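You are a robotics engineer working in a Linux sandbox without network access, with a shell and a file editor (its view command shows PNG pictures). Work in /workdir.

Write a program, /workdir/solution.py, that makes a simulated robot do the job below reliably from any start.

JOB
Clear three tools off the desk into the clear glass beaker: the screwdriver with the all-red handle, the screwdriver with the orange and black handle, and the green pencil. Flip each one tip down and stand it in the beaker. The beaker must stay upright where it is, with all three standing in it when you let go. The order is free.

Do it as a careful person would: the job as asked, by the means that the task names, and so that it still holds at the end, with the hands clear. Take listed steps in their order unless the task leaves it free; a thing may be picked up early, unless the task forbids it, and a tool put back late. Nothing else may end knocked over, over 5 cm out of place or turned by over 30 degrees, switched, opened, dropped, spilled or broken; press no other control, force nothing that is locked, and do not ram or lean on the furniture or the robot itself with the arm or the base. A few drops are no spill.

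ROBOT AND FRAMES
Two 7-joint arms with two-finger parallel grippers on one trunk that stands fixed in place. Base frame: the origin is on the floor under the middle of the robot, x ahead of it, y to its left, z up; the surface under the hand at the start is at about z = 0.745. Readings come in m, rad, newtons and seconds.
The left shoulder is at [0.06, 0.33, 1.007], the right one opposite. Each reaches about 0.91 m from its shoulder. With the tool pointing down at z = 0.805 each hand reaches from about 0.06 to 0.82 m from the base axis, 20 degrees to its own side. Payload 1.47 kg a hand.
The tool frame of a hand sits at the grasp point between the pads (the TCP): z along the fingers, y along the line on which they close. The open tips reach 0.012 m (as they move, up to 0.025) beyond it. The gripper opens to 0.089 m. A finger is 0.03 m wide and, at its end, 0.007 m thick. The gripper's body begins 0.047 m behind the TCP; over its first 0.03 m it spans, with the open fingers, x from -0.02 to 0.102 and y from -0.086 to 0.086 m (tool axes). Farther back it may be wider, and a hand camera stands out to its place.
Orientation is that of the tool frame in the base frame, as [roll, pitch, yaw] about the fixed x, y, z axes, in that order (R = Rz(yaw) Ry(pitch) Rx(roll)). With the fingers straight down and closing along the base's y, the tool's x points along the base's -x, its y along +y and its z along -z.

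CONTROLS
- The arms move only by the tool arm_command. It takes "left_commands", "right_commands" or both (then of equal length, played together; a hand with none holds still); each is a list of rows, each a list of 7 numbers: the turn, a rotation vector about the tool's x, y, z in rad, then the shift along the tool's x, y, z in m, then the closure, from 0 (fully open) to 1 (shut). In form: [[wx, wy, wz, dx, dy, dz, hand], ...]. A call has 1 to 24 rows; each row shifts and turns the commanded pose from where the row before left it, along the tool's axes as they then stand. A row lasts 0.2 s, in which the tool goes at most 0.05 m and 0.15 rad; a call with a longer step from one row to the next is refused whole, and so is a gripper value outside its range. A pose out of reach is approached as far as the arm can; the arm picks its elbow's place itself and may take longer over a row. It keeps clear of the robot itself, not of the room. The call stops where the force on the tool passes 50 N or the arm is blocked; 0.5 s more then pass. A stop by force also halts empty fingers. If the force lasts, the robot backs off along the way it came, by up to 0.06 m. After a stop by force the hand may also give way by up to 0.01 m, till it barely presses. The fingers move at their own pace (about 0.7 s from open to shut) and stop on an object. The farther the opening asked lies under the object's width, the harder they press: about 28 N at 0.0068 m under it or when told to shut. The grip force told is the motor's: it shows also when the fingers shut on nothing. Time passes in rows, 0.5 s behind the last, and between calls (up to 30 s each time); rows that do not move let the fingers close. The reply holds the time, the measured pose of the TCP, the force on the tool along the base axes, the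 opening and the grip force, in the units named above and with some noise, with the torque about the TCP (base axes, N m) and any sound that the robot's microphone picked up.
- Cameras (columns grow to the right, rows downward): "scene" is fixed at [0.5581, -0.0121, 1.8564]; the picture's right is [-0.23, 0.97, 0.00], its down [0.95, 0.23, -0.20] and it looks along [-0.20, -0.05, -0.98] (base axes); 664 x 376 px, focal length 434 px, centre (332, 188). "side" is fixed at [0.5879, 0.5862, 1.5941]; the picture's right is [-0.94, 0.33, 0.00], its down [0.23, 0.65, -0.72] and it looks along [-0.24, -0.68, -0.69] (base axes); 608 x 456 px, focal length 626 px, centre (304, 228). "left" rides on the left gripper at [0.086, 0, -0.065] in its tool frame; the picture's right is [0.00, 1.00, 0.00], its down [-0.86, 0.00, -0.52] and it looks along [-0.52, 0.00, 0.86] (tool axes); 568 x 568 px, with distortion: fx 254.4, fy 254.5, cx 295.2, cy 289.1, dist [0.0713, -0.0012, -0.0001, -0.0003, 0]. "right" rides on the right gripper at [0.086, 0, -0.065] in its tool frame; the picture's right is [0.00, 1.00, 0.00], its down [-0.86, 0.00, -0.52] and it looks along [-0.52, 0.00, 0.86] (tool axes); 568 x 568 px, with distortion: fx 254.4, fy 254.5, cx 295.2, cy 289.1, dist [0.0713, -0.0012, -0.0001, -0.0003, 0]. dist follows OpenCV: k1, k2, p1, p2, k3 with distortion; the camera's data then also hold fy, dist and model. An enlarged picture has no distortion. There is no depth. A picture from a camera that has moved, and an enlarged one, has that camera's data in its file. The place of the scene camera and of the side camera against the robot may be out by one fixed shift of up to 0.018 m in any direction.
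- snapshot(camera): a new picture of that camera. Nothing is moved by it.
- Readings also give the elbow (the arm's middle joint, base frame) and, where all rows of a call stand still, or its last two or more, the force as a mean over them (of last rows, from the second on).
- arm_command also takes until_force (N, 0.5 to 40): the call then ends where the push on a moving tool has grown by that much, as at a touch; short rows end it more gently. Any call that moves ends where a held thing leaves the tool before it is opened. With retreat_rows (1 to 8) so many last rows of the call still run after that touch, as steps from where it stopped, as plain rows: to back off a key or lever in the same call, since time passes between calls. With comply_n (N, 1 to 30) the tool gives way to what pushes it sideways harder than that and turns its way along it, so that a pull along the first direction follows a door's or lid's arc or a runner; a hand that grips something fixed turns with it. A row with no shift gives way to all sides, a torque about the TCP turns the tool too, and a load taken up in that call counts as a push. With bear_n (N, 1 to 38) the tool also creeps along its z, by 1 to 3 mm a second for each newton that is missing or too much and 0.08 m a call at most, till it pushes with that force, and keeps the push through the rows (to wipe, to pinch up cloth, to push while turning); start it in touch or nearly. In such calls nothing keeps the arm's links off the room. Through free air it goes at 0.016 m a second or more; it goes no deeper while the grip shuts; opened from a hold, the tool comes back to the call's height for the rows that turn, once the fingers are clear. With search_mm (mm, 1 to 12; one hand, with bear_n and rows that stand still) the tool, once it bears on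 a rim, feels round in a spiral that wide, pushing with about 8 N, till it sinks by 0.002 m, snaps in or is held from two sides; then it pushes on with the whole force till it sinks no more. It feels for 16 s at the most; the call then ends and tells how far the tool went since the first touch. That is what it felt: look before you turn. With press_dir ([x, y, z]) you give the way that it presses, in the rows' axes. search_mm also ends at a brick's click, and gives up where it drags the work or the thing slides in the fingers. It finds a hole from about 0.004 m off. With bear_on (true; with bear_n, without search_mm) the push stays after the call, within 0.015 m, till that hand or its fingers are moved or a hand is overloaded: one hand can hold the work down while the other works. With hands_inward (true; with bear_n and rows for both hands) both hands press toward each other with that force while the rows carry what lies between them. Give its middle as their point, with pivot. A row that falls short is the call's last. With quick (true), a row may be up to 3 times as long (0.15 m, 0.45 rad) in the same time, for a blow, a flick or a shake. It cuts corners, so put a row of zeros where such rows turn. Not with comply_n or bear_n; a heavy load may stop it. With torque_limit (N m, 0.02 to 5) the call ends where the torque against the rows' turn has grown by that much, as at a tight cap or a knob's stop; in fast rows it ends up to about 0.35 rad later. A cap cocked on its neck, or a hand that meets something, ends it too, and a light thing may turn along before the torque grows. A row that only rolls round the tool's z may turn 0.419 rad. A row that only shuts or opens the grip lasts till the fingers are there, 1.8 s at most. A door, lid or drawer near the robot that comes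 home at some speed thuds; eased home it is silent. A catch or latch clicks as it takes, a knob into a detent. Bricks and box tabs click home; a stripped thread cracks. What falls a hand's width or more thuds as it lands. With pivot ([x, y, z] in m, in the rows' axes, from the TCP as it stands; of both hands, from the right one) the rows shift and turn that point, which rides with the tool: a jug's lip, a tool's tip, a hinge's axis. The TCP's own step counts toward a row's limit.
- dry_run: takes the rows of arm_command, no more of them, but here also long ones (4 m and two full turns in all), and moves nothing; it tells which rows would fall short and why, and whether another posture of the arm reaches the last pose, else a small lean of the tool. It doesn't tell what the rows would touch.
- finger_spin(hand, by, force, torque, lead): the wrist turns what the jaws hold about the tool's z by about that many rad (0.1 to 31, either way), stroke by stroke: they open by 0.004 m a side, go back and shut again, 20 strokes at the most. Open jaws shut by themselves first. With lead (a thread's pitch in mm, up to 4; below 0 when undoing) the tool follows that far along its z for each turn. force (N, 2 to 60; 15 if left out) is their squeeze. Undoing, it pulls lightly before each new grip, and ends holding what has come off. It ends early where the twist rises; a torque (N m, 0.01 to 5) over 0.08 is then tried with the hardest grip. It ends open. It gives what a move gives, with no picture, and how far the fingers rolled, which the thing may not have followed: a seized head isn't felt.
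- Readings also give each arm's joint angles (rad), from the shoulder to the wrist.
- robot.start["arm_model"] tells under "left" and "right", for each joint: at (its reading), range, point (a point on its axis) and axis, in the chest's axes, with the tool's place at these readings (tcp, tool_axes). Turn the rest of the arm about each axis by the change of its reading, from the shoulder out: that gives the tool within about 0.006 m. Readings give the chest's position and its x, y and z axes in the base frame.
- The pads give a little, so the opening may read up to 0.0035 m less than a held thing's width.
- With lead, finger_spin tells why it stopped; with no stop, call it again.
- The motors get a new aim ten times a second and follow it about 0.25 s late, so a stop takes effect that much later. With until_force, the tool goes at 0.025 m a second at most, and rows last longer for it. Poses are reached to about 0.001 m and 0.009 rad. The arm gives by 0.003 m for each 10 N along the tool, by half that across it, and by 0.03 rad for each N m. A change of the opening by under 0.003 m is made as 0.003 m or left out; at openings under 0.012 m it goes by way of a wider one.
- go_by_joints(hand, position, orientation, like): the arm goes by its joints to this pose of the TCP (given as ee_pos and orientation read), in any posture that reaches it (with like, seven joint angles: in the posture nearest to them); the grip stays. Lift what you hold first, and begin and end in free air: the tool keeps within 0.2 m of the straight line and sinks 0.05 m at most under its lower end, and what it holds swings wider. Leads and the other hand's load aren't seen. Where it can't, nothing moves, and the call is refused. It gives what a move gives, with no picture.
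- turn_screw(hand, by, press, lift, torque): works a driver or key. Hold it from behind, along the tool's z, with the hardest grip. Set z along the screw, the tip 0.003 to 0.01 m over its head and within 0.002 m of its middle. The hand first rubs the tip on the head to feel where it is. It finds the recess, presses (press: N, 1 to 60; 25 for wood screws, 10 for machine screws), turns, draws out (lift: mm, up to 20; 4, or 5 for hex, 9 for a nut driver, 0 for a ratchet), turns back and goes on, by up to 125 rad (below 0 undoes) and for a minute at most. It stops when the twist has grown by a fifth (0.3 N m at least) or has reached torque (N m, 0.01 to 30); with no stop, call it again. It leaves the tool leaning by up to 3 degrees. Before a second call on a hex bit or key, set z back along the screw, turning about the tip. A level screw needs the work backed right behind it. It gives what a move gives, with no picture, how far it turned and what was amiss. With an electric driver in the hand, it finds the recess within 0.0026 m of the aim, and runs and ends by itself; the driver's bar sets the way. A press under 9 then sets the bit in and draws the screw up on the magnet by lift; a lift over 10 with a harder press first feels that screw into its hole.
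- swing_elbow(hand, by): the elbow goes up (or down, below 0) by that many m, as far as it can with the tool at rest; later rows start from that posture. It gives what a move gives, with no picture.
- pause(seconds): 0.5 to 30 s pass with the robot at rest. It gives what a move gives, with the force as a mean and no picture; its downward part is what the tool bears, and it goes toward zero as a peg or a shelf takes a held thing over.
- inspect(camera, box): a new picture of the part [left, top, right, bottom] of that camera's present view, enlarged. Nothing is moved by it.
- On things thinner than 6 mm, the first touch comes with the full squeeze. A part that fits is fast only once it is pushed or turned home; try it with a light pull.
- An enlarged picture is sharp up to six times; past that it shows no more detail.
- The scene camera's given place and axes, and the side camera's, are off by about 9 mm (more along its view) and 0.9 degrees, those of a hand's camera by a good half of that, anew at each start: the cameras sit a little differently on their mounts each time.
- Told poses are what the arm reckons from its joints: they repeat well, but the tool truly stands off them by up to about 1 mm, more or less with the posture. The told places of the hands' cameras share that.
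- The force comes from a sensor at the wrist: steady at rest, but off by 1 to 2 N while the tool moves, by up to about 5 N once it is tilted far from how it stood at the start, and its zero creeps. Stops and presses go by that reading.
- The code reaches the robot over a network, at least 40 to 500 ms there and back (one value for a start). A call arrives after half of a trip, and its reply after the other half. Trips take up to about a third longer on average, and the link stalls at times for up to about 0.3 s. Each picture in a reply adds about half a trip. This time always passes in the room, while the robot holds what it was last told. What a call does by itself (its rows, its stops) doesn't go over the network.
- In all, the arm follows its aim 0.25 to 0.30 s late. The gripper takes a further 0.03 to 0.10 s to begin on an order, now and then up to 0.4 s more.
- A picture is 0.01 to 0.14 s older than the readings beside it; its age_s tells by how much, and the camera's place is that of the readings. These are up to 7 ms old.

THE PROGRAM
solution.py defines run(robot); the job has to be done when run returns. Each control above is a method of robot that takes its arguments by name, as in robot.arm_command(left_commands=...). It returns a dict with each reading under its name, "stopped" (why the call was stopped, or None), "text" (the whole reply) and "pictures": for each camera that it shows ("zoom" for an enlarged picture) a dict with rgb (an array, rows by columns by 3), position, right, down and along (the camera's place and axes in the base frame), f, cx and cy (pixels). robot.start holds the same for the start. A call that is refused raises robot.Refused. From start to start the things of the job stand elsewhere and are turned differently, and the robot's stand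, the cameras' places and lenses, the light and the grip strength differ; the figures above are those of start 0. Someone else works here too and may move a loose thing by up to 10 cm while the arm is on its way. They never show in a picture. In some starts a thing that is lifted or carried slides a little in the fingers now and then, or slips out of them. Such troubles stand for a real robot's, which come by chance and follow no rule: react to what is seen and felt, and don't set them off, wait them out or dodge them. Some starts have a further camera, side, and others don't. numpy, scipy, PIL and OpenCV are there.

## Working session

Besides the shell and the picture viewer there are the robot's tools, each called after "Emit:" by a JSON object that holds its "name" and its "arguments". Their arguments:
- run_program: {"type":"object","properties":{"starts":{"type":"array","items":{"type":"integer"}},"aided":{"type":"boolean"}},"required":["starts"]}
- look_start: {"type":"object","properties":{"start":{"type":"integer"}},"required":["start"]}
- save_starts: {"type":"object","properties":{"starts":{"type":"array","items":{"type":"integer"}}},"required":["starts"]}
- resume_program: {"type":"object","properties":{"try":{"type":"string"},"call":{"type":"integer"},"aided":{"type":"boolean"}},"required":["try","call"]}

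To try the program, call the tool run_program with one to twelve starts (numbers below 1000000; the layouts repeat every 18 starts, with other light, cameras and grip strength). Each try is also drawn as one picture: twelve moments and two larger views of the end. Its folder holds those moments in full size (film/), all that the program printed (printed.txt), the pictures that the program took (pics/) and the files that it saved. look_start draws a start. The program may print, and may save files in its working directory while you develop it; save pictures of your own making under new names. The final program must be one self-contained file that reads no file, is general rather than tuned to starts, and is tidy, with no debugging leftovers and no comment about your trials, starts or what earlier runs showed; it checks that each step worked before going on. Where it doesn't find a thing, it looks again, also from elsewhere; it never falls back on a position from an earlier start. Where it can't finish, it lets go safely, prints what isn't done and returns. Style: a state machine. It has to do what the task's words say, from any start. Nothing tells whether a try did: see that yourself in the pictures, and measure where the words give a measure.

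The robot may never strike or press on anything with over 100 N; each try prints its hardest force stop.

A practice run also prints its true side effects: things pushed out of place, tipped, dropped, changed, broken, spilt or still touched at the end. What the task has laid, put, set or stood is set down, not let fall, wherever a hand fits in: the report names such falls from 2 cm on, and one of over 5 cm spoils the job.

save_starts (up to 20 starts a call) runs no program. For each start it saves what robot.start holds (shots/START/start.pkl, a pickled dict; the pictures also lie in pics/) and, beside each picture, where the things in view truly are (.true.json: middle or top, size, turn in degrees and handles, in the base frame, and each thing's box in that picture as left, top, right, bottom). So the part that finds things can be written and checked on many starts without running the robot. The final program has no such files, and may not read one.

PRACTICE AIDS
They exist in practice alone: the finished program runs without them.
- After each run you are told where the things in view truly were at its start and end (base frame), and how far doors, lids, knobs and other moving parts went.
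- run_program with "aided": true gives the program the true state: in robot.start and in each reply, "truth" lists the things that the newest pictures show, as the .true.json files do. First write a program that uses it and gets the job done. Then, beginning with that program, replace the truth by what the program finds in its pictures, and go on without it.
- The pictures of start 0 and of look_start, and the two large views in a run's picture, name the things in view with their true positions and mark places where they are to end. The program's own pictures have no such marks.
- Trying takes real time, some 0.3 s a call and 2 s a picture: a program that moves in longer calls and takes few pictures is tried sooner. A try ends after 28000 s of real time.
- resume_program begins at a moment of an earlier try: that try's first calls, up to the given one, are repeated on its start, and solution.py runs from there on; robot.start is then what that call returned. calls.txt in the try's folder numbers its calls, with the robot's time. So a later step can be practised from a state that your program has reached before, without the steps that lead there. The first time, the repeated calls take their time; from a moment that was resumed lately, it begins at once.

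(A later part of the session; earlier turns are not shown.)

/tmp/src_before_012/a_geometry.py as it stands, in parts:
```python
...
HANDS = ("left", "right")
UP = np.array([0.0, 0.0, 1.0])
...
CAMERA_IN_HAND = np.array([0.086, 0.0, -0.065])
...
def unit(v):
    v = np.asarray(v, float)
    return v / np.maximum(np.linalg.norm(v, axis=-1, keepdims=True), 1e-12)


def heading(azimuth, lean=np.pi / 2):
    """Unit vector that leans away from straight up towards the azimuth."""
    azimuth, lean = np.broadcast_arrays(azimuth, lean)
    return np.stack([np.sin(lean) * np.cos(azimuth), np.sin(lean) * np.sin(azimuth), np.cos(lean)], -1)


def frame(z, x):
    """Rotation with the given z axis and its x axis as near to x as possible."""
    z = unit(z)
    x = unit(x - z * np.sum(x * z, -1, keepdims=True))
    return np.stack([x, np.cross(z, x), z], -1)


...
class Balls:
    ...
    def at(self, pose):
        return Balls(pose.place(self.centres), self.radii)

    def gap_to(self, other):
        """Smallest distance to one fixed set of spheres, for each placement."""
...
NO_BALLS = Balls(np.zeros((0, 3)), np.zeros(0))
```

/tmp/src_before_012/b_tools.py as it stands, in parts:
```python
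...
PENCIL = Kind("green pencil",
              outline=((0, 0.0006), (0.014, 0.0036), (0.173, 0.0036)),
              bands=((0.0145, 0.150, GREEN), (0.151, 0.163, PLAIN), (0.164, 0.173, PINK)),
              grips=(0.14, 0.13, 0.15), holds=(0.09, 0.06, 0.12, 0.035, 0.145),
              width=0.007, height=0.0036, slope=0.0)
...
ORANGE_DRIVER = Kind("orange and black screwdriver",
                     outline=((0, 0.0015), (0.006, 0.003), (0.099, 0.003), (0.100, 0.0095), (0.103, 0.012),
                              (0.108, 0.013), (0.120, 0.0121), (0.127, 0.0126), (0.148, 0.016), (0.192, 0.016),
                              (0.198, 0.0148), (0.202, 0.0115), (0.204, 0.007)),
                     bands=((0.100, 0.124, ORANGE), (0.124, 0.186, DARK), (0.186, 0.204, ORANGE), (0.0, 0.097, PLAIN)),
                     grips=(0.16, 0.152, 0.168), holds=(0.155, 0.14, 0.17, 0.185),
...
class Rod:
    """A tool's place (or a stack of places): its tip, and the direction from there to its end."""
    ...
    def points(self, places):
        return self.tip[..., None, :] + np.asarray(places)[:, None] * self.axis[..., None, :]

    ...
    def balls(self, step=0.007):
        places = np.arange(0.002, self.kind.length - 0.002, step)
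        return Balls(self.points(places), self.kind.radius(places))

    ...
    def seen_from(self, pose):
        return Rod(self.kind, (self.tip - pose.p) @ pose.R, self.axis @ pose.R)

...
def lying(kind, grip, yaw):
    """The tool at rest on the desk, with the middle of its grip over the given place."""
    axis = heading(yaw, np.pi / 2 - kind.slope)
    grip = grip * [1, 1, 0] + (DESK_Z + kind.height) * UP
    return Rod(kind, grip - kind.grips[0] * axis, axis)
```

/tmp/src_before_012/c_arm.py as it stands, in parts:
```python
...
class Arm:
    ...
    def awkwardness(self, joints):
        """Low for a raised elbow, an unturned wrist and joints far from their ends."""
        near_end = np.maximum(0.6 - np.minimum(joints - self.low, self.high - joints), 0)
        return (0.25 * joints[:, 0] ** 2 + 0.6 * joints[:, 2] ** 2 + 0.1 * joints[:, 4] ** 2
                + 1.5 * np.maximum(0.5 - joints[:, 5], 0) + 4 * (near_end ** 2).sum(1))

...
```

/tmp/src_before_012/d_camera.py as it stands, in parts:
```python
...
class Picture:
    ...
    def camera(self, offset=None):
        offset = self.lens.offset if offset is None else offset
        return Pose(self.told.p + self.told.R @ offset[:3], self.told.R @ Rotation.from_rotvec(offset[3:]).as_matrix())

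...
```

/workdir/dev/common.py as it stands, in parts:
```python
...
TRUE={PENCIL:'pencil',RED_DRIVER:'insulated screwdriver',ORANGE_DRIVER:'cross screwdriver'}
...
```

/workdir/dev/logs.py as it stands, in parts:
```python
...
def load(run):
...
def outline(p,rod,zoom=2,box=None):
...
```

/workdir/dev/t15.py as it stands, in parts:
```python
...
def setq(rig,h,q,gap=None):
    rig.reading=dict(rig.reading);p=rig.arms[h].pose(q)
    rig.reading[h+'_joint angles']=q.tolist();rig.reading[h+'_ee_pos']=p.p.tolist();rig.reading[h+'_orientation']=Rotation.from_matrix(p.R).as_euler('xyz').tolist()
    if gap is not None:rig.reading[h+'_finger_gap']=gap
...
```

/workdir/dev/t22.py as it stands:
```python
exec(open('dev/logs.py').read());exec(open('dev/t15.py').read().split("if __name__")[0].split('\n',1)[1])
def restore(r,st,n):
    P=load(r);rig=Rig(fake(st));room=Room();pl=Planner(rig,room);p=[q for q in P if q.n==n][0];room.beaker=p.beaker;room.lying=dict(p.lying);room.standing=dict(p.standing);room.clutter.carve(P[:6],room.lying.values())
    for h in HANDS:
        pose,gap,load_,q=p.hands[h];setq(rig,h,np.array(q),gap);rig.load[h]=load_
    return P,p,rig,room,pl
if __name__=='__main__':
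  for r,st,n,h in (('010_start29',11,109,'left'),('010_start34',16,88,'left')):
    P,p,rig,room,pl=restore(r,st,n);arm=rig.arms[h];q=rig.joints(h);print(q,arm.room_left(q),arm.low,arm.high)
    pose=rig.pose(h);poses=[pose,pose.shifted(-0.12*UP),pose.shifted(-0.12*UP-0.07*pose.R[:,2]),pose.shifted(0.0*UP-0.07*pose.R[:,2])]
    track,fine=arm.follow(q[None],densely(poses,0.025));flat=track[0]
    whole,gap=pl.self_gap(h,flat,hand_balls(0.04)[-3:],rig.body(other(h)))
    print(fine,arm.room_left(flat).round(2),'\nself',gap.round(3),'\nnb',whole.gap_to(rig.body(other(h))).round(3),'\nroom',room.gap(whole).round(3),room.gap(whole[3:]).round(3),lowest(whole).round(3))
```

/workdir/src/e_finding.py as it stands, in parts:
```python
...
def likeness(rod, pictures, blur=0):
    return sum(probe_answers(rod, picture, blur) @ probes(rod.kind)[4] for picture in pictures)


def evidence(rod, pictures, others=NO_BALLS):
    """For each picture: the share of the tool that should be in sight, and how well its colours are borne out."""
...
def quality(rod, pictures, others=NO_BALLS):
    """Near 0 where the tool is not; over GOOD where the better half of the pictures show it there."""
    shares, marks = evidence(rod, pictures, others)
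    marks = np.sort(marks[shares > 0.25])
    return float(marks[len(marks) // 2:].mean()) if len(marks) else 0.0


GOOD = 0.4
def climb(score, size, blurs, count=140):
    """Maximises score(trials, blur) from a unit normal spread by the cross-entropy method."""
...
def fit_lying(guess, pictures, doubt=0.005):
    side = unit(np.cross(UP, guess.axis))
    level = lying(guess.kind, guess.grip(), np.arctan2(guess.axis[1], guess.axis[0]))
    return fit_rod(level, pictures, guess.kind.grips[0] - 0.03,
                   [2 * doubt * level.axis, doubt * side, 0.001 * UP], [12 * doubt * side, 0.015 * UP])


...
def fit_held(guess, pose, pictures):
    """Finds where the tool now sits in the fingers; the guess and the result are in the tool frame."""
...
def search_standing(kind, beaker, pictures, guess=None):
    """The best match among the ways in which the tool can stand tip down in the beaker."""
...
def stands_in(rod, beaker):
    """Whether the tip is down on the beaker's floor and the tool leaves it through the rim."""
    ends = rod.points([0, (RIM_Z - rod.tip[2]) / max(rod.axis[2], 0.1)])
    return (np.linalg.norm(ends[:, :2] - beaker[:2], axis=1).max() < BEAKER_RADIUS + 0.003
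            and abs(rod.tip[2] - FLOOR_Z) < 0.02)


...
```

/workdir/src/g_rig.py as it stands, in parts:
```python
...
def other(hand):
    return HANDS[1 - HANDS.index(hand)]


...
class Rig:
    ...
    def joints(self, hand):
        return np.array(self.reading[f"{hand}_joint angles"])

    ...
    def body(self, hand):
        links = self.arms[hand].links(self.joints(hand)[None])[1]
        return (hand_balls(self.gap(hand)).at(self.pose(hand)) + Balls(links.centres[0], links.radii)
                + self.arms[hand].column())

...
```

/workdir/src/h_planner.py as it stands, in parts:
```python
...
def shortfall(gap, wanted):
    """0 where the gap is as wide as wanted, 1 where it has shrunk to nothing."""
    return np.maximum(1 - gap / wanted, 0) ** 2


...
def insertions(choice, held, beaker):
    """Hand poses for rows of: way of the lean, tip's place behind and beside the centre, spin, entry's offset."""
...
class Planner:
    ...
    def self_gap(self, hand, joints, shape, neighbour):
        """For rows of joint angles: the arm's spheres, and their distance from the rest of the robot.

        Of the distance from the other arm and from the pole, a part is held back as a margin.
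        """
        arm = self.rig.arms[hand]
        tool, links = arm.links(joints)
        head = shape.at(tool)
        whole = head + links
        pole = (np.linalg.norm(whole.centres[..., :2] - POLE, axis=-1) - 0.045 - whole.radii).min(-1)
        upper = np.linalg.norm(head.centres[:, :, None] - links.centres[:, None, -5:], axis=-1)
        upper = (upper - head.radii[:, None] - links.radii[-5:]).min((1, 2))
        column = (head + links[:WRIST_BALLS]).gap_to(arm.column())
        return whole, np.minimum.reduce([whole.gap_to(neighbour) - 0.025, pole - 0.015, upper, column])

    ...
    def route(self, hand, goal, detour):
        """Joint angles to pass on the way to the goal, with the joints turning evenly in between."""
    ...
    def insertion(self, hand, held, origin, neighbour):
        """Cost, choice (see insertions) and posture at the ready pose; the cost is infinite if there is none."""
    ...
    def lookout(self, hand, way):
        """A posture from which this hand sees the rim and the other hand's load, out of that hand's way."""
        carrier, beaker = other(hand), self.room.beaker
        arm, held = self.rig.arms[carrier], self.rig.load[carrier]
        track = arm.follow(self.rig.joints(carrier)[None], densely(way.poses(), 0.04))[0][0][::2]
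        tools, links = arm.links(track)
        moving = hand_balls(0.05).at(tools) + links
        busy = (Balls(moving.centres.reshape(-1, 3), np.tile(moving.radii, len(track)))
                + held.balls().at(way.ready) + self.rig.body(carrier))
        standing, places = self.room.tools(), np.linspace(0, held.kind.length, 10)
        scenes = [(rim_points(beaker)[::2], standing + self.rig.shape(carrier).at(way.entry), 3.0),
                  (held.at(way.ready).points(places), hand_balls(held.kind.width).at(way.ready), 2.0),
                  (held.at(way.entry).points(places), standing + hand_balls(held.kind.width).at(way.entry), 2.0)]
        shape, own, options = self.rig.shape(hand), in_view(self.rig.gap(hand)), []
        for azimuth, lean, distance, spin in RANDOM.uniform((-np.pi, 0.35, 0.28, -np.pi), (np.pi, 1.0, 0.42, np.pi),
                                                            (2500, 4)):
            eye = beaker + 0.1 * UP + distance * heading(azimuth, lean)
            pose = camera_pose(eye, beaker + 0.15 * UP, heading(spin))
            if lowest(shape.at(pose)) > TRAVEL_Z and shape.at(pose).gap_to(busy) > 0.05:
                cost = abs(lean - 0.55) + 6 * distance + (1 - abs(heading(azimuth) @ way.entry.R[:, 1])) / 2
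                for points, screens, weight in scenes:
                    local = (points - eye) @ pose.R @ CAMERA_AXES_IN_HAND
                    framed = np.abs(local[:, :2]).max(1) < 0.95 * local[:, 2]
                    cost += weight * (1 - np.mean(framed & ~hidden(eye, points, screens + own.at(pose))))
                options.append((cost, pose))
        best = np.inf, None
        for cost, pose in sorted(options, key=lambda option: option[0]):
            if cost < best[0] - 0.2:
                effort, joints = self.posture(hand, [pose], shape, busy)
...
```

```bash
cd /workdir && ls runs/*/log.pkl | tr '\n' ' '; cat > dev/b1.py <<'EOF'
# benchmark of the in-hand fit: python3 dev/b1.py variant runs...
exec(open('dev/logs.py').read())
def episodes(run):
    P=load(run);out=[];cur=None;i=0
    while i<len(P):
        p=P[i];car=[h for h in HANDS if p.hands[h][2]]
        if p.state=='lift' and car:cur=dict(run=run,hand=car[0],first=p.hands[car[0]][2],steps=[[p]]);out.append(cur)
        elif p.state in('aim','insert') and car and cur and i+1<len(P) and p.hand!=car[0]:cur['steps'].append([p,P[i+1]]);i+=1
        i+=1
    return out
def errs(held,pose,p):
    t=p.T[TRUE[held.kind]];mid=held.tip+held.axis*held.kind.length/2;e=mid-(np.array(t['centre'])-pose.p)@pose.R
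    out=np.cross(held.axis,[0,1,0]);return 1000*np.array([e@held.axis,e@out,e[1]])
def v0(held,pose,pics):return fit_held(held,pose,pics),np.zeros(3)
def make(sig=0.002,wown=1.0,pen=0.006,keep=0.02,count=140,out=0.003):
    def f(guess,pose,pics):
        rod,sideways=guess.at(pose),pose.R[:,1];pivot,outward=-guess.tip@guess.axis,np.cross(rod.axis,sideways)
        own,rest=pics[-1:],pics[:-1];fits=[]
        B=frame(rod.tip+0.05*rod.axis-pics[0].camera().p,rod.axis)[:,:2].T*sig
        for slide,swing in ((0.004,0.04),(0.02,0.3)):
            S=np.array([slide*rod.axis,out*outward,0.001*sideways]);T=np.array([swing*outward,0.015*sideways])
            def moved(v):
                axis=unit(rod.axis+v[...,3:5]@T);return Rod(rod.kind,rod.tip+pivot*(rod.axis-axis)+v[...,:3]@S,axis)
            def score(v,blur):
                r=moved(v);return wown*likeness(r,own,blur)+likeness(Rod(r.kind,r.tip+v[:,5:]@B,r.axis),rest,blur)-pen*(v**2).sum(1)
            v=climb(score,7,(3,3,3,1.5,1.5,1.5,0,0,0,0,0,0),count)
            fits.append((score(v[None],0)[0]+keep*(not fits),moved(v).seen_from(pose),v[5:]@B))
        return max(fits,key=lambda f:f[0])[1:]
    return f
if __name__=='__main__':
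    V={'v0':v0,'s2':make(),'s2w2':make(wown=2),'s3c':make(sig=0.003,count=240,wown=1.5),'own':lambda g,p,P:make(count=200)(g,p,P[-1:])}
    res={k:[] for k in V}
    for run in sys.argv[2:]:
        for ep in episodes(run):
            for k,f in V.items():
                held=ep['first']
                for pics in ep['steps']:
                    pose=pics[-1].hands[ep['hand']][0];new,shift=f(held,pose,pics)
                    if quality(new.at(pose),pics)>GOOD or k!='v0':held=new
                    eye=unit((pics[0].camera().p-held.at(pose).tip)@pose.R)
                    res[k].append((run,pics[0].n,held.kind.name[:3],len(pics),*errs(held,pose,pics[-1]),abs(eye[1]),*shift))
    pickle.dump(res,open(sys.argv[1],'wb'))
EOF
R=$(ls runs/0{09,10,11,12}*/log.pkl | cut -d/ -f2); A=$(echo "$R" | awk 'NR%2'); B=$(echo "$R" | awk 'NR%2==0'); export OMP_NUM_THREADS=1 OPENBLAS_NUM_THREADS=1; time (python3 dev/b1.py /tmp/ra.pkl $A & python3 dev/b1.py /tmp/rb.pkl $B; wait)
cat > dev/b1s.py <<'EOF'
import pickle,numpy as np
np.set_printoptions(precision=1,suppress=True,linewidth=200)
a,b=(pickle.load(open(f,'rb')) for f in ('/tmp/ra.pkl','/tmp/rb.pkl'))
for k in a:
    R=a[k]+b[k]
    for kind in ('gre','ora','red'):
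        r=[x for x in R if x[2]==kind and x[3]==2];E=np.array([x[4:7] for x in r]);m=np.median(E,0)
        o=np.argsort(-np.abs(E[:,1]-m[1]))[:3]
        print(k,kind,len(r),'median',m,'sd',E.std(0),'p95',np.percentile(np.abs(E-m),95,axis=0),'worst',[(r[i][0][-7:],r[i][1],round(float(E[i,1]),1),round(float(r[i][7]),2)) for i in o])
EOF
python3 dev/b1s.py
```

```text
runs/005_start0/log.pkl runs/006_start1/log.pkl runs/006_start10/log.pkl runs/006_start14/log.pkl runs/006_start15/log.pkl runs/006_start17/log.pkl runs/006_start2/log.pkl runs/006_start3/log.pkl runs/006_start5/log.pkl runs/006_start7/log.pkl runs/007_start0/log.pkl runs/008_start0/log.pkl runs/009_start22/log.pkl runs/009_start24/log.pkl runs/009_start26/log.pkl runs/010_start21/log.pkl runs/010_start27/log.pkl runs/010_start29/log.pkl runs/010_start30/log.pkl runs/010_start31/log.pkl runs/010_start34/log.pkl runs/011_start37/log.pkl runs/011_start38/log.pkl runs/011_start41/log.pkl runs/011_start43/log.pkl runs/011_start46/log.pkl runs/011_start50/log.pkl runs/012_start51/log.pkl runs/012_start53/log.pkl runs/012_start54/log.pkl runs/012_start58/log.pkl runs/012_start60/log.pkl runs/012_start62/log.pkl v0 gre 82 median [-0.7  0.4 -0.4] sd [1.7 1.9 1.2] p95 [4.  3.5 2. ] worst [('start41', 45, 8.1, 0.05), ('start41', 42, 7.9, 0.07), ('start41', 39, 6.2, 0.1)]
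v0 ora 77 median [ 2.7 -3.5 -0.6] sd [1.1 2.3 1.4] p95 [2.5 4.9 2.7] worst [('start27', 130, 4.9, 0.37), ('start27', 127, 4.7, 0.4), ('start27', 124, 4.4, 0.56)]
v0 red 80 median [ 2.1  0.4 -0.7] sd [1.3 2.2 1.3] p95 [2.4 4.7 2.5] worst [('start54', 218, 8.0, 0.26), ('start54', 214, 7.8, 0.29), ('start54', 208, 7.4, 0.26)]
s2 gre 82 median [-0.7  0.3 -0.4] sd [1.2 1.7 1.2] p95 [2.3 3.4 2. ] worst [('start29', 41, 5.4, 0.34), ('start29', 38, 4.6, 0.41), ('start29', 35, 4.2, 0.43)]
s2 ora 77 median [ 3.  -4.4 -0.7] sd [1.  2.6 1.5] p95 [2.3 6.3 3.3] worst [('start27', 124, 5.1, 0.56), ('start27', 130, 4.2, 0.37), ('start27', 127, 4.2, 0.41)]
s2 red 80 median [ 1.9 -0.5 -0.8] sd [1.3 1.7 1.4] p95 [2.9 3.  2.6] worst [('start31', 158, -5.7, 0.54), ('start34', 151, -5.2, 0.21), ('start38', 177, -4.5, 0.48)]
s2w2 gre 82 median [-0.6  0.2 -0.2] sd [1.3 2.  1.2] p95 [2.7 3.8 2.2] worst [('start29', 32, 5.8, 0.65), ('start29', 38, 5.7, 0.41), ('start29', 41, 5.4, 0.34)]
s2w2 ora 77 median [ 3.2 -4.7 -0.7] sd [1.1 2.9 1.5] p95 [2.3 5.4 3.2] worst [('start27', 130, 5.2, 0.37), ('start27', 124, 5.2, 0.56), ('start27', 127, 5.0, 0.41)]
s2w2 red 80 median [ 1.9 -0.9 -0.8] sd [1.2 1.6 1.4] p95 [2.6 3.  2.5] worst [('start31', 158, -5.8, 0.54), ('start38', 177, -4.6, 0.48), ('start43', 154, 2.6, 0.16)]
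s3c gre 82 median [-0.7  0.2 -0.3] sd [1.4 2.1 1.2] p95 [2.7 4.1 2.1] worst [('start29', 41, 6.2, 0.34), ('start29', 32, 6.1, 0.65), ('start29', 38, 5.7, 0.41)]
s3c ora 77 median [ 3.  -4.4 -0.7] sd [1.1 2.9 1.6] p95 [2.4 5.8 3.3] worst [('start27', 127, 5.4, 0.4), ('start27', 124, 5.2, 0.56), ('start27', 130, 5.0, 0.37)]
s3c red 80 median [ 1.9 -0.9 -0.8] sd [1.4 1.9 1.4] p95 [3.1 3.7 2.6] worst [('start34', 151, -6.1, 0.21), ('start37', 155, -5.9, 0.35), ('start31', 158, -5.9, 0.54)]
own gre 82 median [-1.3 -1.5 -0.2] sd [1.5 3.3 1.2] p95 [2.9 6.7 2.1] worst [('start62', 43, -13.9, 0.2), ('start29', 32, 6.3, 0.65), ('start29', 41, 5.8, 0.34)]
own ora 77 median [ 3.1 -5.7 -0.7] sd [1.1 4.3 1.6] p95 [ 2.  10.2  3.6] worst [('start27', 133, 6.9, 0.31), ('start27', 130, 6.7, 0.37), ('start27', 127, 6.5, 0.4)]
own red 80 median [ 2.7 -2.1 -0.7] sd [1.6 2.5 1.4] p95 [2.9 5.6 2.5] worst [('start34', 151, -8.5, 0.21), ('start34', 148, -8.0, 0.24), ('start54', 218, -8.0, 0.27)]
real	3m19.629s
user	5m58.526s
sys	0m8.429s
```

```bash
cd /workdir && python3 - <<'EOF'
s=open('dev/b1.py').read()
s=s.replace("cur=dict(run=run,hand=car[0],first=p.hands[car[0]][2],steps=[[p]]);out.append(cur)",
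"""
            k=p.hands[car[0]][2].kind;q=P[i-1];r=fit_lying(q.lying[k],[P[i-3],P[i-2],q],0.002);off=(r.tip+r.axis*k.length/2-q.T[TRUE[k]]['centre'])@p.hands[car[0]][0].R*(k is ORANGE_DRIVER)
            cur=dict(run=run,hand=car[0],first=p.hands[car[0]][2],steps=[[p]],off=off);out.append(cur)""")
s=s.replace("def errs(held,pose,p):","def errs(held,pose,p,off):").replace("pose.p)@pose.R\n","pose.p)@pose.R-off\n").replace("errs(held,pose,pics[-1])","errs(held,pose,pics[-1],ep['off'])")
s=s.replace("if __name__=='__main__':","""_probes=probes
def withends(f,w):
    @cache
    def pr(kind):
        place,side,way,colour,weight=_probes(kind);weight=weight*np.where(way!=0,w,1);return place,side,way,colour,weight/weight.sum()
    def g(*a):
        global probes
        probes=pr
        try:return f(*a)
        finally:probes=_probes
    return g
if __name__=='__main__':""")
import re
s=re.sub(r"    V=\{.*\n","    V=eval(os.environ['V'])\n",s)
open('dev/b1.py','w').write(s)
EOF
cat > dev/b1.sh <<'EOF'
cd /workdir; R=$(ls runs/0{09,10,11,12}*/log.pkl $MORE | cut -d/ -f2); A=$(echo "$R" | awk 'NR%2'); B=$(echo "$R" | awk 'NR%2==0'); export OMP_NUM_THREADS=1 OPENBLAS_NUM_THREADS=1; python3 dev/b1.py /tmp/ra.pkl $A & python3 dev/b1.py /tmp/rb.pkl $B; wait; python3 dev/b1s.py
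EOF
cat > dev/b1s.py <<'EOF'
import pickle,numpy as np
np.set_printoptions(precision=1,suppress=True,linewidth=200)
a,b=(pickle.load(open(f,'rb')) for f in ('/tmp/ra.pkl','/tmp/rb.pkl'))
for k in a:
    R=a[k]+b[k]
    for kind in ('gre','ora','red'):
        r=[x for x in R if x[2]==kind and x[3]==2];E=np.array([x[4:7] for x in r]);m=np.median(E,0);s=np.array([x[7] for x in r])
        o=np.argsort(-np.abs(E[:,1]))[:3];rms=lambda v:round(float(np.sqrt((v**2).mean())),1)
        print(k,kind,len(r),'median',m,'sd',E.std(0),'rms by side',[(int(w.sum()),rms(E[w,1])) for w in (s<0.25,(s>=0.25)&(s<0.5),s>=0.5)],'worst',[(r[i][0][-2:],r[i][1],round(float(E[i,1]),1),round(float(r[i][7]),2)) for i in o])
EOF
V="{'v0':v0,'v0e3':withends(v0,3),'s15':make(sig=0.0015),'s15e3':withends(make(sig=0.0015),3),'s15e6':withends(make(sig=0.0015),6),'s1e3':withends(make(sig=0.001,out=0.002),3)}" bash dev/b1.sh
```

```text
v0 gre 82 median [-0.7  0.3 -0.4] sd [1.7 1.8 1.2] rms by side [(11, 4.1), (33, 1.3), (38, 1.2)] worst [('41', 42, 7.9, 0.07), ('41', 45, 6.2, 0.05), ('41', 39, 6.2, 0.1)]
v0 ora 77 median [ 0.6 -2.1 -0.3] sd [1.3 1.7 1.4] rms by side [(12, 3.9), (27, 2.6), (38, 2.1)] worst [('51', 129, -5.9, 0.02), ('51', 126, -5.7, 0.01), ('51', 132, -5.7, 0.02)]
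v0 red 80 median [ 2.1  0.3 -0.8] sd [1.3 2.1 1.3] rms by side [(12, 1.5), (32, 3.3), (36, 1.0)] worst [('54', 218, 7.9, 0.26), ('54', 214, 7.7, 0.29), ('54', 208, 7.5, 0.26)]
v0e3 gre 82 median [-0.6  0.1 -0.3] sd [1.3 1.4 1.2] rms by side [(11, 2.3), (33, 1.3), (38, 1.2)] worst [('41', 45, 4.0, 0.05), ('46', 46, -3.8, 0.11), ('43', 41, -3.2, 0.75)]
v0e3 ora 77 median [ 0.8 -2.1 -0.3] sd [1.5 1.5 1.5] rms by side [(12, 3.8), (27, 2.8), (38, 2.0)] worst [('51', 132, -5.9, 0.02), ('51', 129, -5.2, 0.01), ('62', 118, -5.1, 0.39)]
v0e3 red 80 median [ 2.3  0.4 -0.7] sd [2.1 2.2 1.3] rms by side [(12, 1.8), (32, 3.3), (36, 1.2)] worst [('54', 218, 11.9, 0.27), ('54', 208, 7.2, 0.26), ('54', 211, 6.0, 0.34)]
s15 gre 82 median [-0.7  0.2 -0.3] sd [1.2 1.7 1.2] rms by side [(11, 1.9), (33, 2.0), (38, 1.5)] worst [('29', 41, 5.2, 0.34), ('29', 32, 4.9, 0.65), ('29', 38, 4.5, 0.41)]
s15 ora 77 median [ 0.8 -2.5 -0.5] sd [1.  1.4 1.5] rms by side [(12, 3.4), (26, 2.7), (39, 2.6)] worst [('54', 138, -5.1, 0.46), ('54', 147, -5.0, 0.29), ('21', 99, -4.7, 0.01)]
s15 red 80 median [ 1.9 -0.3 -0.7] sd [1.2 1.5 1.4] rms by side [(12, 2.0), (31, 1.6), (37, 1.4)] worst [('34', 151, -4.8, 0.21), ('38', 177, -4.0, 0.48), ('54', 218, 3.7, 0.27)]
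s15e3 gre 82 median [-0.6  0.1 -0.3] sd [1.3 1.8 1.2] rms by side [(11, 1.9), (33, 2.0), (38, 1.6)] worst [('29', 32, 5.0, 0.65), ('29', 41, 5.0, 0.34), ('29', 38, 4.4, 0.41)]
s15e3 ora 77 median [ 0.9 -2.  -0.6] sd [1.  1.4 1.5] rms by side [(12, 3.6), (27, 1.9), (38, 2.6)] worst [('21', 99, -4.9, 0.01), ('21', 90, -4.7, 0.02), ('37', 103, -4.6, 0.67)]
s15e3 red 80 median [ 1.9 -0.2 -0.8] sd [1.6 2.2 1.4] rms by side [(12, 2.3), (31, 2.6), (37, 1.7)] worst [('54', 218, 9.1, 0.27), ('62', 199, -8.1, 0.48), ('31', 158, -5.6, 0.54)]
s15e6 gre 82 median [-0.6  0.1 -0.2] sd [1.6 2.  1.2] rms by side [(11, 2.8), (33, 1.9), (38, 1.7)] worst [('54', 65, -7.5, 0.23), ('29', 41, 5.1, 0.34), ('29', 32, 5.1, 0.65)]
s15e6 ora 77 median [ 0.9 -1.7 -0.5] sd [1.  1.7 1.7] rms by side [(12, 3.4), (27, 1.8), (38, 2.3)] worst [('21', 90, -5.0, 0.03), ('21', 99, -4.9, 0.01), ('21', 93, -4.7, 0.03)]
s15e6 red 80 median [ 1.8 -0.3 -0.9] sd [2.2 2.2 1.5] rms by side [(12, 2.6), (31, 2.6), (37, 1.8)] worst [('62', 199, -8.1, 0.48), ('54', 218, 7.7, 0.27), ('31', 158, -5.8, 0.54)]
s1e3 gre 82 median [-0.7  0.  -0.3] sd [1.2 1.6 1.2] rms by side [(11, 2.0), (33, 1.8), (38, 1.3)] worst [('29', 41, 5.1, 0.34), ('29', 38, 3.7, 0.41), ('29', 35, 3.4, 0.43)]
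s1e3 ora 77 median [ 0.9 -2.1 -0.4] sd [1.4 1.6 1.5] rms by side [(12, 3.7), (27, 2.0), (38, 2.5)] worst [('21', 99, -5.5, 0.0), ('21', 96, -5.1, 0.02), ('37', 103, -5.0, 0.67)]
s1e3 red 80 median [ 2.1  0.1 -0.8] sd [1.7 1.9 1.4] rms by side [(12, 2.1), (31, 2.4), (37, 1.3)] worst [('54', 218, 10.4, 0.27), ('31', 158, -4.0, 0.54), ('43', 154, 3.7, 0.15)]
```

```bash
cd /workdir && python3 - <<'EOF'
def sub(path, old, new):
    s=open(path).read()
    assert s.count(old)==1,(path,old,s.count(old))
    open(path,'w').write(s.replace(old,new))
P='src/h_planner.py'
sub(P,"""        \"\"\"A posture from which this hand sees the rim and the other hand's load, out of that hand's way.\"\"\"
""","""        \"\"\"A posture from which this hand sees the rim and the other hand's load, out of that hand's way.

        It looks from the side of the fingers, since the load can swing between them.
        \"\"\"
""")
sub(P,"""                cost = abs(lean - 0.55) + 6 * distance + (1 - abs(heading(azimuth) @ way.entry.R[:, 1])) / 2
""","""                sideways = abs(unit(eye - beaker - 0.17 * UP) @ way.entry.R[:, 1])
                cost = abs(lean - 0.6) + 6 * distance + 8 * shortfall(sideways, 0.75)
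""")
sub(P,"shape.at(pose).gap_to(busy) > 0.05","shape.at(pose).gap_to(busy) > 0.06")
sub(P,"whole.gap_to(neighbour) - 0.025","whole.gap_to(neighbour) - 0.04")
EOF
cat > dev/t32.py <<'EOF'
exec(open('dev/t22.py').read().split("if __name__=='__main__':\n  for r,st")[0])
for r in sys.argv[1:]:
    st=int(r.split('start')[1])%18;P=load(r);ns=[(p.n,[h for h in HANDS if p.hands[h][2]][0]) for p in P if p.state=='lift']
    ns=[(n,h) for (n,h) in ns if [q for q in P if q.n>n][0].state=='aim']
    _,p,rig,room,pl=restore(r,st,ns[0][0])
    for n,h in ns:
        p=[q for q in P if q.n==n][0];room.beaker=p.beaker;room.lying=dict(p.lying);room.standing=dict(p.standing)
        for hh in HANDS:
            pose,gap,load_,q=p.hands[hh];setq(rig,hh,np.array(q),gap);rig.load[hh]=load_
        held=rig.load[h];c,ch,q2=pl.insertion(h,held,rig.joints(h),rig.body(other(h)))
        if not np.isfinite(c):print(r,n,h,'NO INSERTION');continue
        setq(rig,h,q2);way=insertions(ch[None],held,room.beaker)[0];t0=time.time();w=pl.lookout(other(h),way);t1=time.time()
        if w is None:print(r,n,h,'NO LOOKOUT');continue
        pose=rig.arms[other(h)].pose(w);eye=pose.place(CAMERA_IN_HAND[None])[0];d=eye-room.beaker-0.1*UP
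        try:R=len(pl.route(other(h),w,False))
        except Trouble:R='NO ROUTE'
        print(r,n,h,held.kind.name[:3],'cost %.1f side %.2f dist %.2f lean %.2f az %.0f awk %.1f t %.1f'%(c,abs(unit(eye-room.beaker-0.17*UP)@way.entry.R[:,1]),np.linalg.norm(d),np.arccos(unit(d)[2]),np.degrees(np.arctan2(d[1],d[0])),rig.arms[other(h)].awkwardness(w[None])[0],t1-t0),R,flush=True)
EOF
R=$(ls runs/0{10,11,12}*/log.pkl | cut -d/ -f2); A=$(echo "$R" | awk 'NR%2'); B=$(echo "$R" | awk 'NR%2==0'); export OMP_NUM_THREADS=1 OPENBLAS_NUM_THREADS=1; (python3 dev/t32.py $A > /tmp/a.txt 2>&1 & python3 dev/t32.py $B > /tmp/b.txt 2>&1; wait); cat /tmp/a.txt /tmp/b.txt
```

```text
010_start21 28 right gre cost 0.7 side 0.73 dist 0.42 lean 0.85 az 57 awk 0.2 t 0.7 1
010_start21 86 right ora cost 0.9 side 0.72 dist 0.33 lean 0.77 az 22 awk 0.1 t 0.7 1
010_start21 153 right red cost 2.7 side 0.73 dist 0.38 lean 0.93 az 32 awk 0.1 t 0.8 1
010_start29 29 right gre cost 0.9 side 0.73 dist 0.38 lean 0.79 az 75 awk 0.2 t 0.7 1
010_start29 100 left ora cost 0.8 side 0.81 dist 0.34 lean 0.85 az -101 awk 0.1 t 0.8 1
010_start29 181 left red cost 4.4 side 0.75 dist 0.34 lean 0.62 az 139 awk 0.5 t 0.6 6
010_start31 29 right gre cost 0.8 side 0.74 dist 0.36 lean 0.71 az 64 awk 0.2 t 0.7 1
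010_start31 76 left ora cost 0.8 side 0.74 dist 0.35 lean 0.65 az -117 awk 0.5 t 0.7 1
010_start31 146 right red cost 1.2 side 0.66 dist 0.41 lean 0.59 az 124 awk 0.2 t 0.8 1
011_start37 53 right gre cost 0.8 side 0.70 dist 0.42 lean 0.88 az 44 awk 0.1 t 0.7 1
011_start37 97 left ora cost 1.1 side 0.71 dist 0.39 lean 0.59 az -57 awk 0.1 t 0.8 1
011_start37 143 right red cost 3.7 side 0.53 dist 0.41 lean 0.59 az 112 awk 0.4 t 1.0 1
011_start41 31 left gre cost 0.9 side 0.75 dist 0.39 lean 0.75 az -145 awk 0.5 t 1.0 1
011_start41 75 right ora cost 2.7 side 0.67 dist 0.39 lean 0.67 az 48 awk 0.2 t 0.7 1
011_start41 145 right red cost 4.1 side 0.84 dist 0.35 lean 0.76 az 24 awk 0.1 t 0.8 1
011_start46 29 right gre cost 0.8 side 0.71 dist 0.37 lean 0.42 az 160 awk 0.3 t 1.0 1
011_start46 72 left ora cost 1.1 side 0.74 dist 0.39 lean 0.66 az -51 awk 0.2 t 0.8 1
011_start46 143 right red cost 1.8 side 0.86 dist 0.32 lean 0.63 az 45 awk 0.3 t 0.8 1
012_start51 82 right gre cost 0.6 side 0.69 dist 0.37 lean 0.74 az 59 awk 0.1 t 0.6 1
012_start51 120 right ora cost 0.7 side 0.71 dist 0.38 lean 0.63 az 37 awk 0.1 t 0.7 1
012_start51 190 left red cost 4.0 side 0.75 dist 0.37 lean 0.95 az -68 awk 0.0 t 0.9 1
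012_start54 29 right gre cost 2.5 side 0.67 dist 0.38 lean 0.88 az 42 awk 0.1 t 0.8 1
012_start54 89 right gre cost 0.8 side 0.73 dist 0.38 lean 0.79 az 60 awk 0.2 t 0.6 1
012_start54 135 left ora cost 1.2 side 0.79 dist 0.32 lean 0.66 az -24 awk 0.1 t 0.9 1
012_start54 200 right red cost 2.6 side 0.67 dist 0.39 lean 0.77 az 18 awk 0.1 t 0.9 1
012_start60 49 right gre cost 0.7 side 0.71 dist 0.39 lean 0.67 az 81 awk 0.2 t 0.7 1
012_start60 86 right ora cost 0.6 side 0.75 dist 0.40 lean 0.93 az 179 awk 0.4 t 0.7 5
012_start60 152 right red cost 1.4 side 0.82 dist 0.42 lean 0.66 az 25 awk 0.1 t 0.8 1
010_start27 54 left gre cost 0.6 side 0.71 dist 0.38 lean 0.80 az -49 awk 0.7 t 0.7 1
010_start27 120 right ora cost 0.5 side 0.74 dist 0.38 lean 0.79 az -160 awk 0.2 t 0.8 8
010_start27 185 right red cost 2.7 side 0.91 dist 0.35 lean 0.69 az 63 awk 0.2 t 0.8 1
010_start30 31 left gre cost 1.4 side 0.64 dist 0.38 lean 0.76 az -69 awk 0.3 t 0.8 1
010_start30 70 right ora cost 0.7 side 0.67 dist 0.41 lean 0.72 az 67 awk 0.1 t 0.6 1
010_start30 135 right red cost 2.4 side 0.77 dist 0.36 lean 0.53 az 55 awk 0.1 t 0.8 1
010_start34 37 right gre cost 2.3 side 0.79 dist 0.38 lean 0.78 az 62 awk 0.1 t 0.7 1
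010_start34 78 left ora cost 1.1 side 0.72 dist 0.39 lean 0.71 az -32 awk 0.1 t 0.8 1
010_start34 136 right red cost 2.2 side 0.65 dist 0.38 lean 0.54 az 39 awk 0.2 t 0.8 1
011_start38 29 right gre cost 1.0 side 0.66 dist 0.42 lean 0.83 az 44 awk 0.1 t 0.7 1
011_start38 97 right ora cost 0.5 side 0.75 dist 0.39 lean 0.85 az 65 awk 0.5 t 0.7 1
011_start38 163 right red cost 2.7 side 0.72 dist 0.36 lean 0.71 az 44 awk 0.2 t 0.8 1
011_start43 31 left gre cost 2.4 side 0.81 dist 0.36 lean 0.62 az -140 awk 0.4 t 0.9 1
011_start43 69 left ora cost 0.9 side 0.81 dist 0.32 lean 0.69 az -57 awk 0.2 t 0.8 1
011_start43 137 right red cost 2.8 side 0.70 dist 0.36 lean 0.75 az 34 awk 0.2 t 0.8 1
011_start50 31 left gre cost 0.6 side 0.73 dist 0.39 lean 0.77 az -74 awk 0.2 t 0.6 1
011_start50 91 left ora cost 0.7 side 0.67 dist 0.36 lean 0.79 az -72 awk 0.2 t 0.8 1
011_start50 160 left red cost 2.8 side 0.70 dist 0.41 lean 0.96 az -107 awk 0.1 t 0.6 1
012_start53 29 right gre cost 2.2 side 0.71 dist 0.36 lean 0.70 az 72 awk 0.1 t 0.7 1
012_start53 68 left ora cost 1.1 side 0.68 dist 0.35 lean 0.73 az -74 awk 0.3 t 0.8 1
012_start53 136 left red cost 1.9 side 0.80 dist 0.39 lean 0.93 az -84 awk 0.5 t 0.9 1
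012_start58 50 left gre cost 0.9 side 0.69 dist 0.33 lean 0.65 az -77 awk 0.2 t 0.7 1
012_start58 87 left ora cost 1.6 side 0.70 dist 0.33 lean 0.59 az -27 awk 0.1 t 0.8 1
012_start58 159 right red cost 4.0 side 0.71 dist 0.38 lean 0.94 az 45 awk 0.2 t 0.7 1
012_start62 29 right gre cost 0.7 side 0.73 dist 0.34 lean 0.68 az 75 awk 0.2 t 0.6 1
012_start62 106 left ora cost 1.1 side 0.71 dist 0.39 lean 0.89 az -69 awk 0.3 t 0.8 1
012_start62 172 right red cost 2.4 side 0.78 dist 0.42 lean 0.65 az 110 awk 0.2 t 0.7 1
```

```bash
cd /workdir && cat > dev/t33.py <<'EOF'
exec(open('dev/logs.py').read())
P=load('012_start54');C=[p for p in P if 241<=p.n<=251];S=[p for p in P if 252<=p.n<=283]
b=S[-1].beaker;print(len(C),len(S),C[-1].T['pencil'])
ims=[]
for nm,Q in (('check',C),('survey',S)):
    rod=search_standing(PENCIL,b,Q,C[-1].standing[PENCIL]);oth=sum((r.balls() for k,r in P[-1].standing.items() if k is not PENCIL),NO_BALLS)
    print(nm,rod.tip-b,rod.axis,rod.points([0.086]),stands_in(rod,b),evidence(rod,Q,oth),likeness(rod[None],Q))
    ims+=[outline(p,rod,3,(0.1,320,320)) for p in Q[:5]]
cv2.imwrite('dev/m.png',np.vstack([np.hstack(ims[:5]),np.hstack(ims[5:])]))
EOF
python3 dev/t33.py
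```

```text
5 14 {'name': 'pencil', 'centre': [0.392, -0.215, 0.835], 'size': [0.172, 0.008, 0.008], 'yaw': 62.0, 'tilt': 70, 'foot_top_z': [0.753, 0.916]}
check [0.0048 0.0098 0.0024] [-0.1401 -0.3533  0.9249] [[ 0.3898 -0.2145  0.837 ]] True (array([0.7   , 1.    , 0.3571, 0.8857, 0.4143]), array([ 0.    ,  0.    ,  0.    , -0.0053,  0.0003])) [0.9967]
survey [0.0093 0.0002 0.0053] [-0.1831 -0.3063  0.9342] [[ 0.3907 -0.2201  0.8407]] True (array([0.1857, 0.    , 0.3   , 0.2429, 0.2429, 0.4714, 0.    , 0.1714, 0.2429, 0.    , 0.7   , 0.1714, 0.2429, 1.    ]), array([ 0.0146,  0.    ,  0.0114,  0.    , -0.0093, -0.0101,  0.    ,  0.    ,  0.    ,  0.    ,  0.0019,  0.    ,  0.    ,  0.0487])) [1.4145]
```

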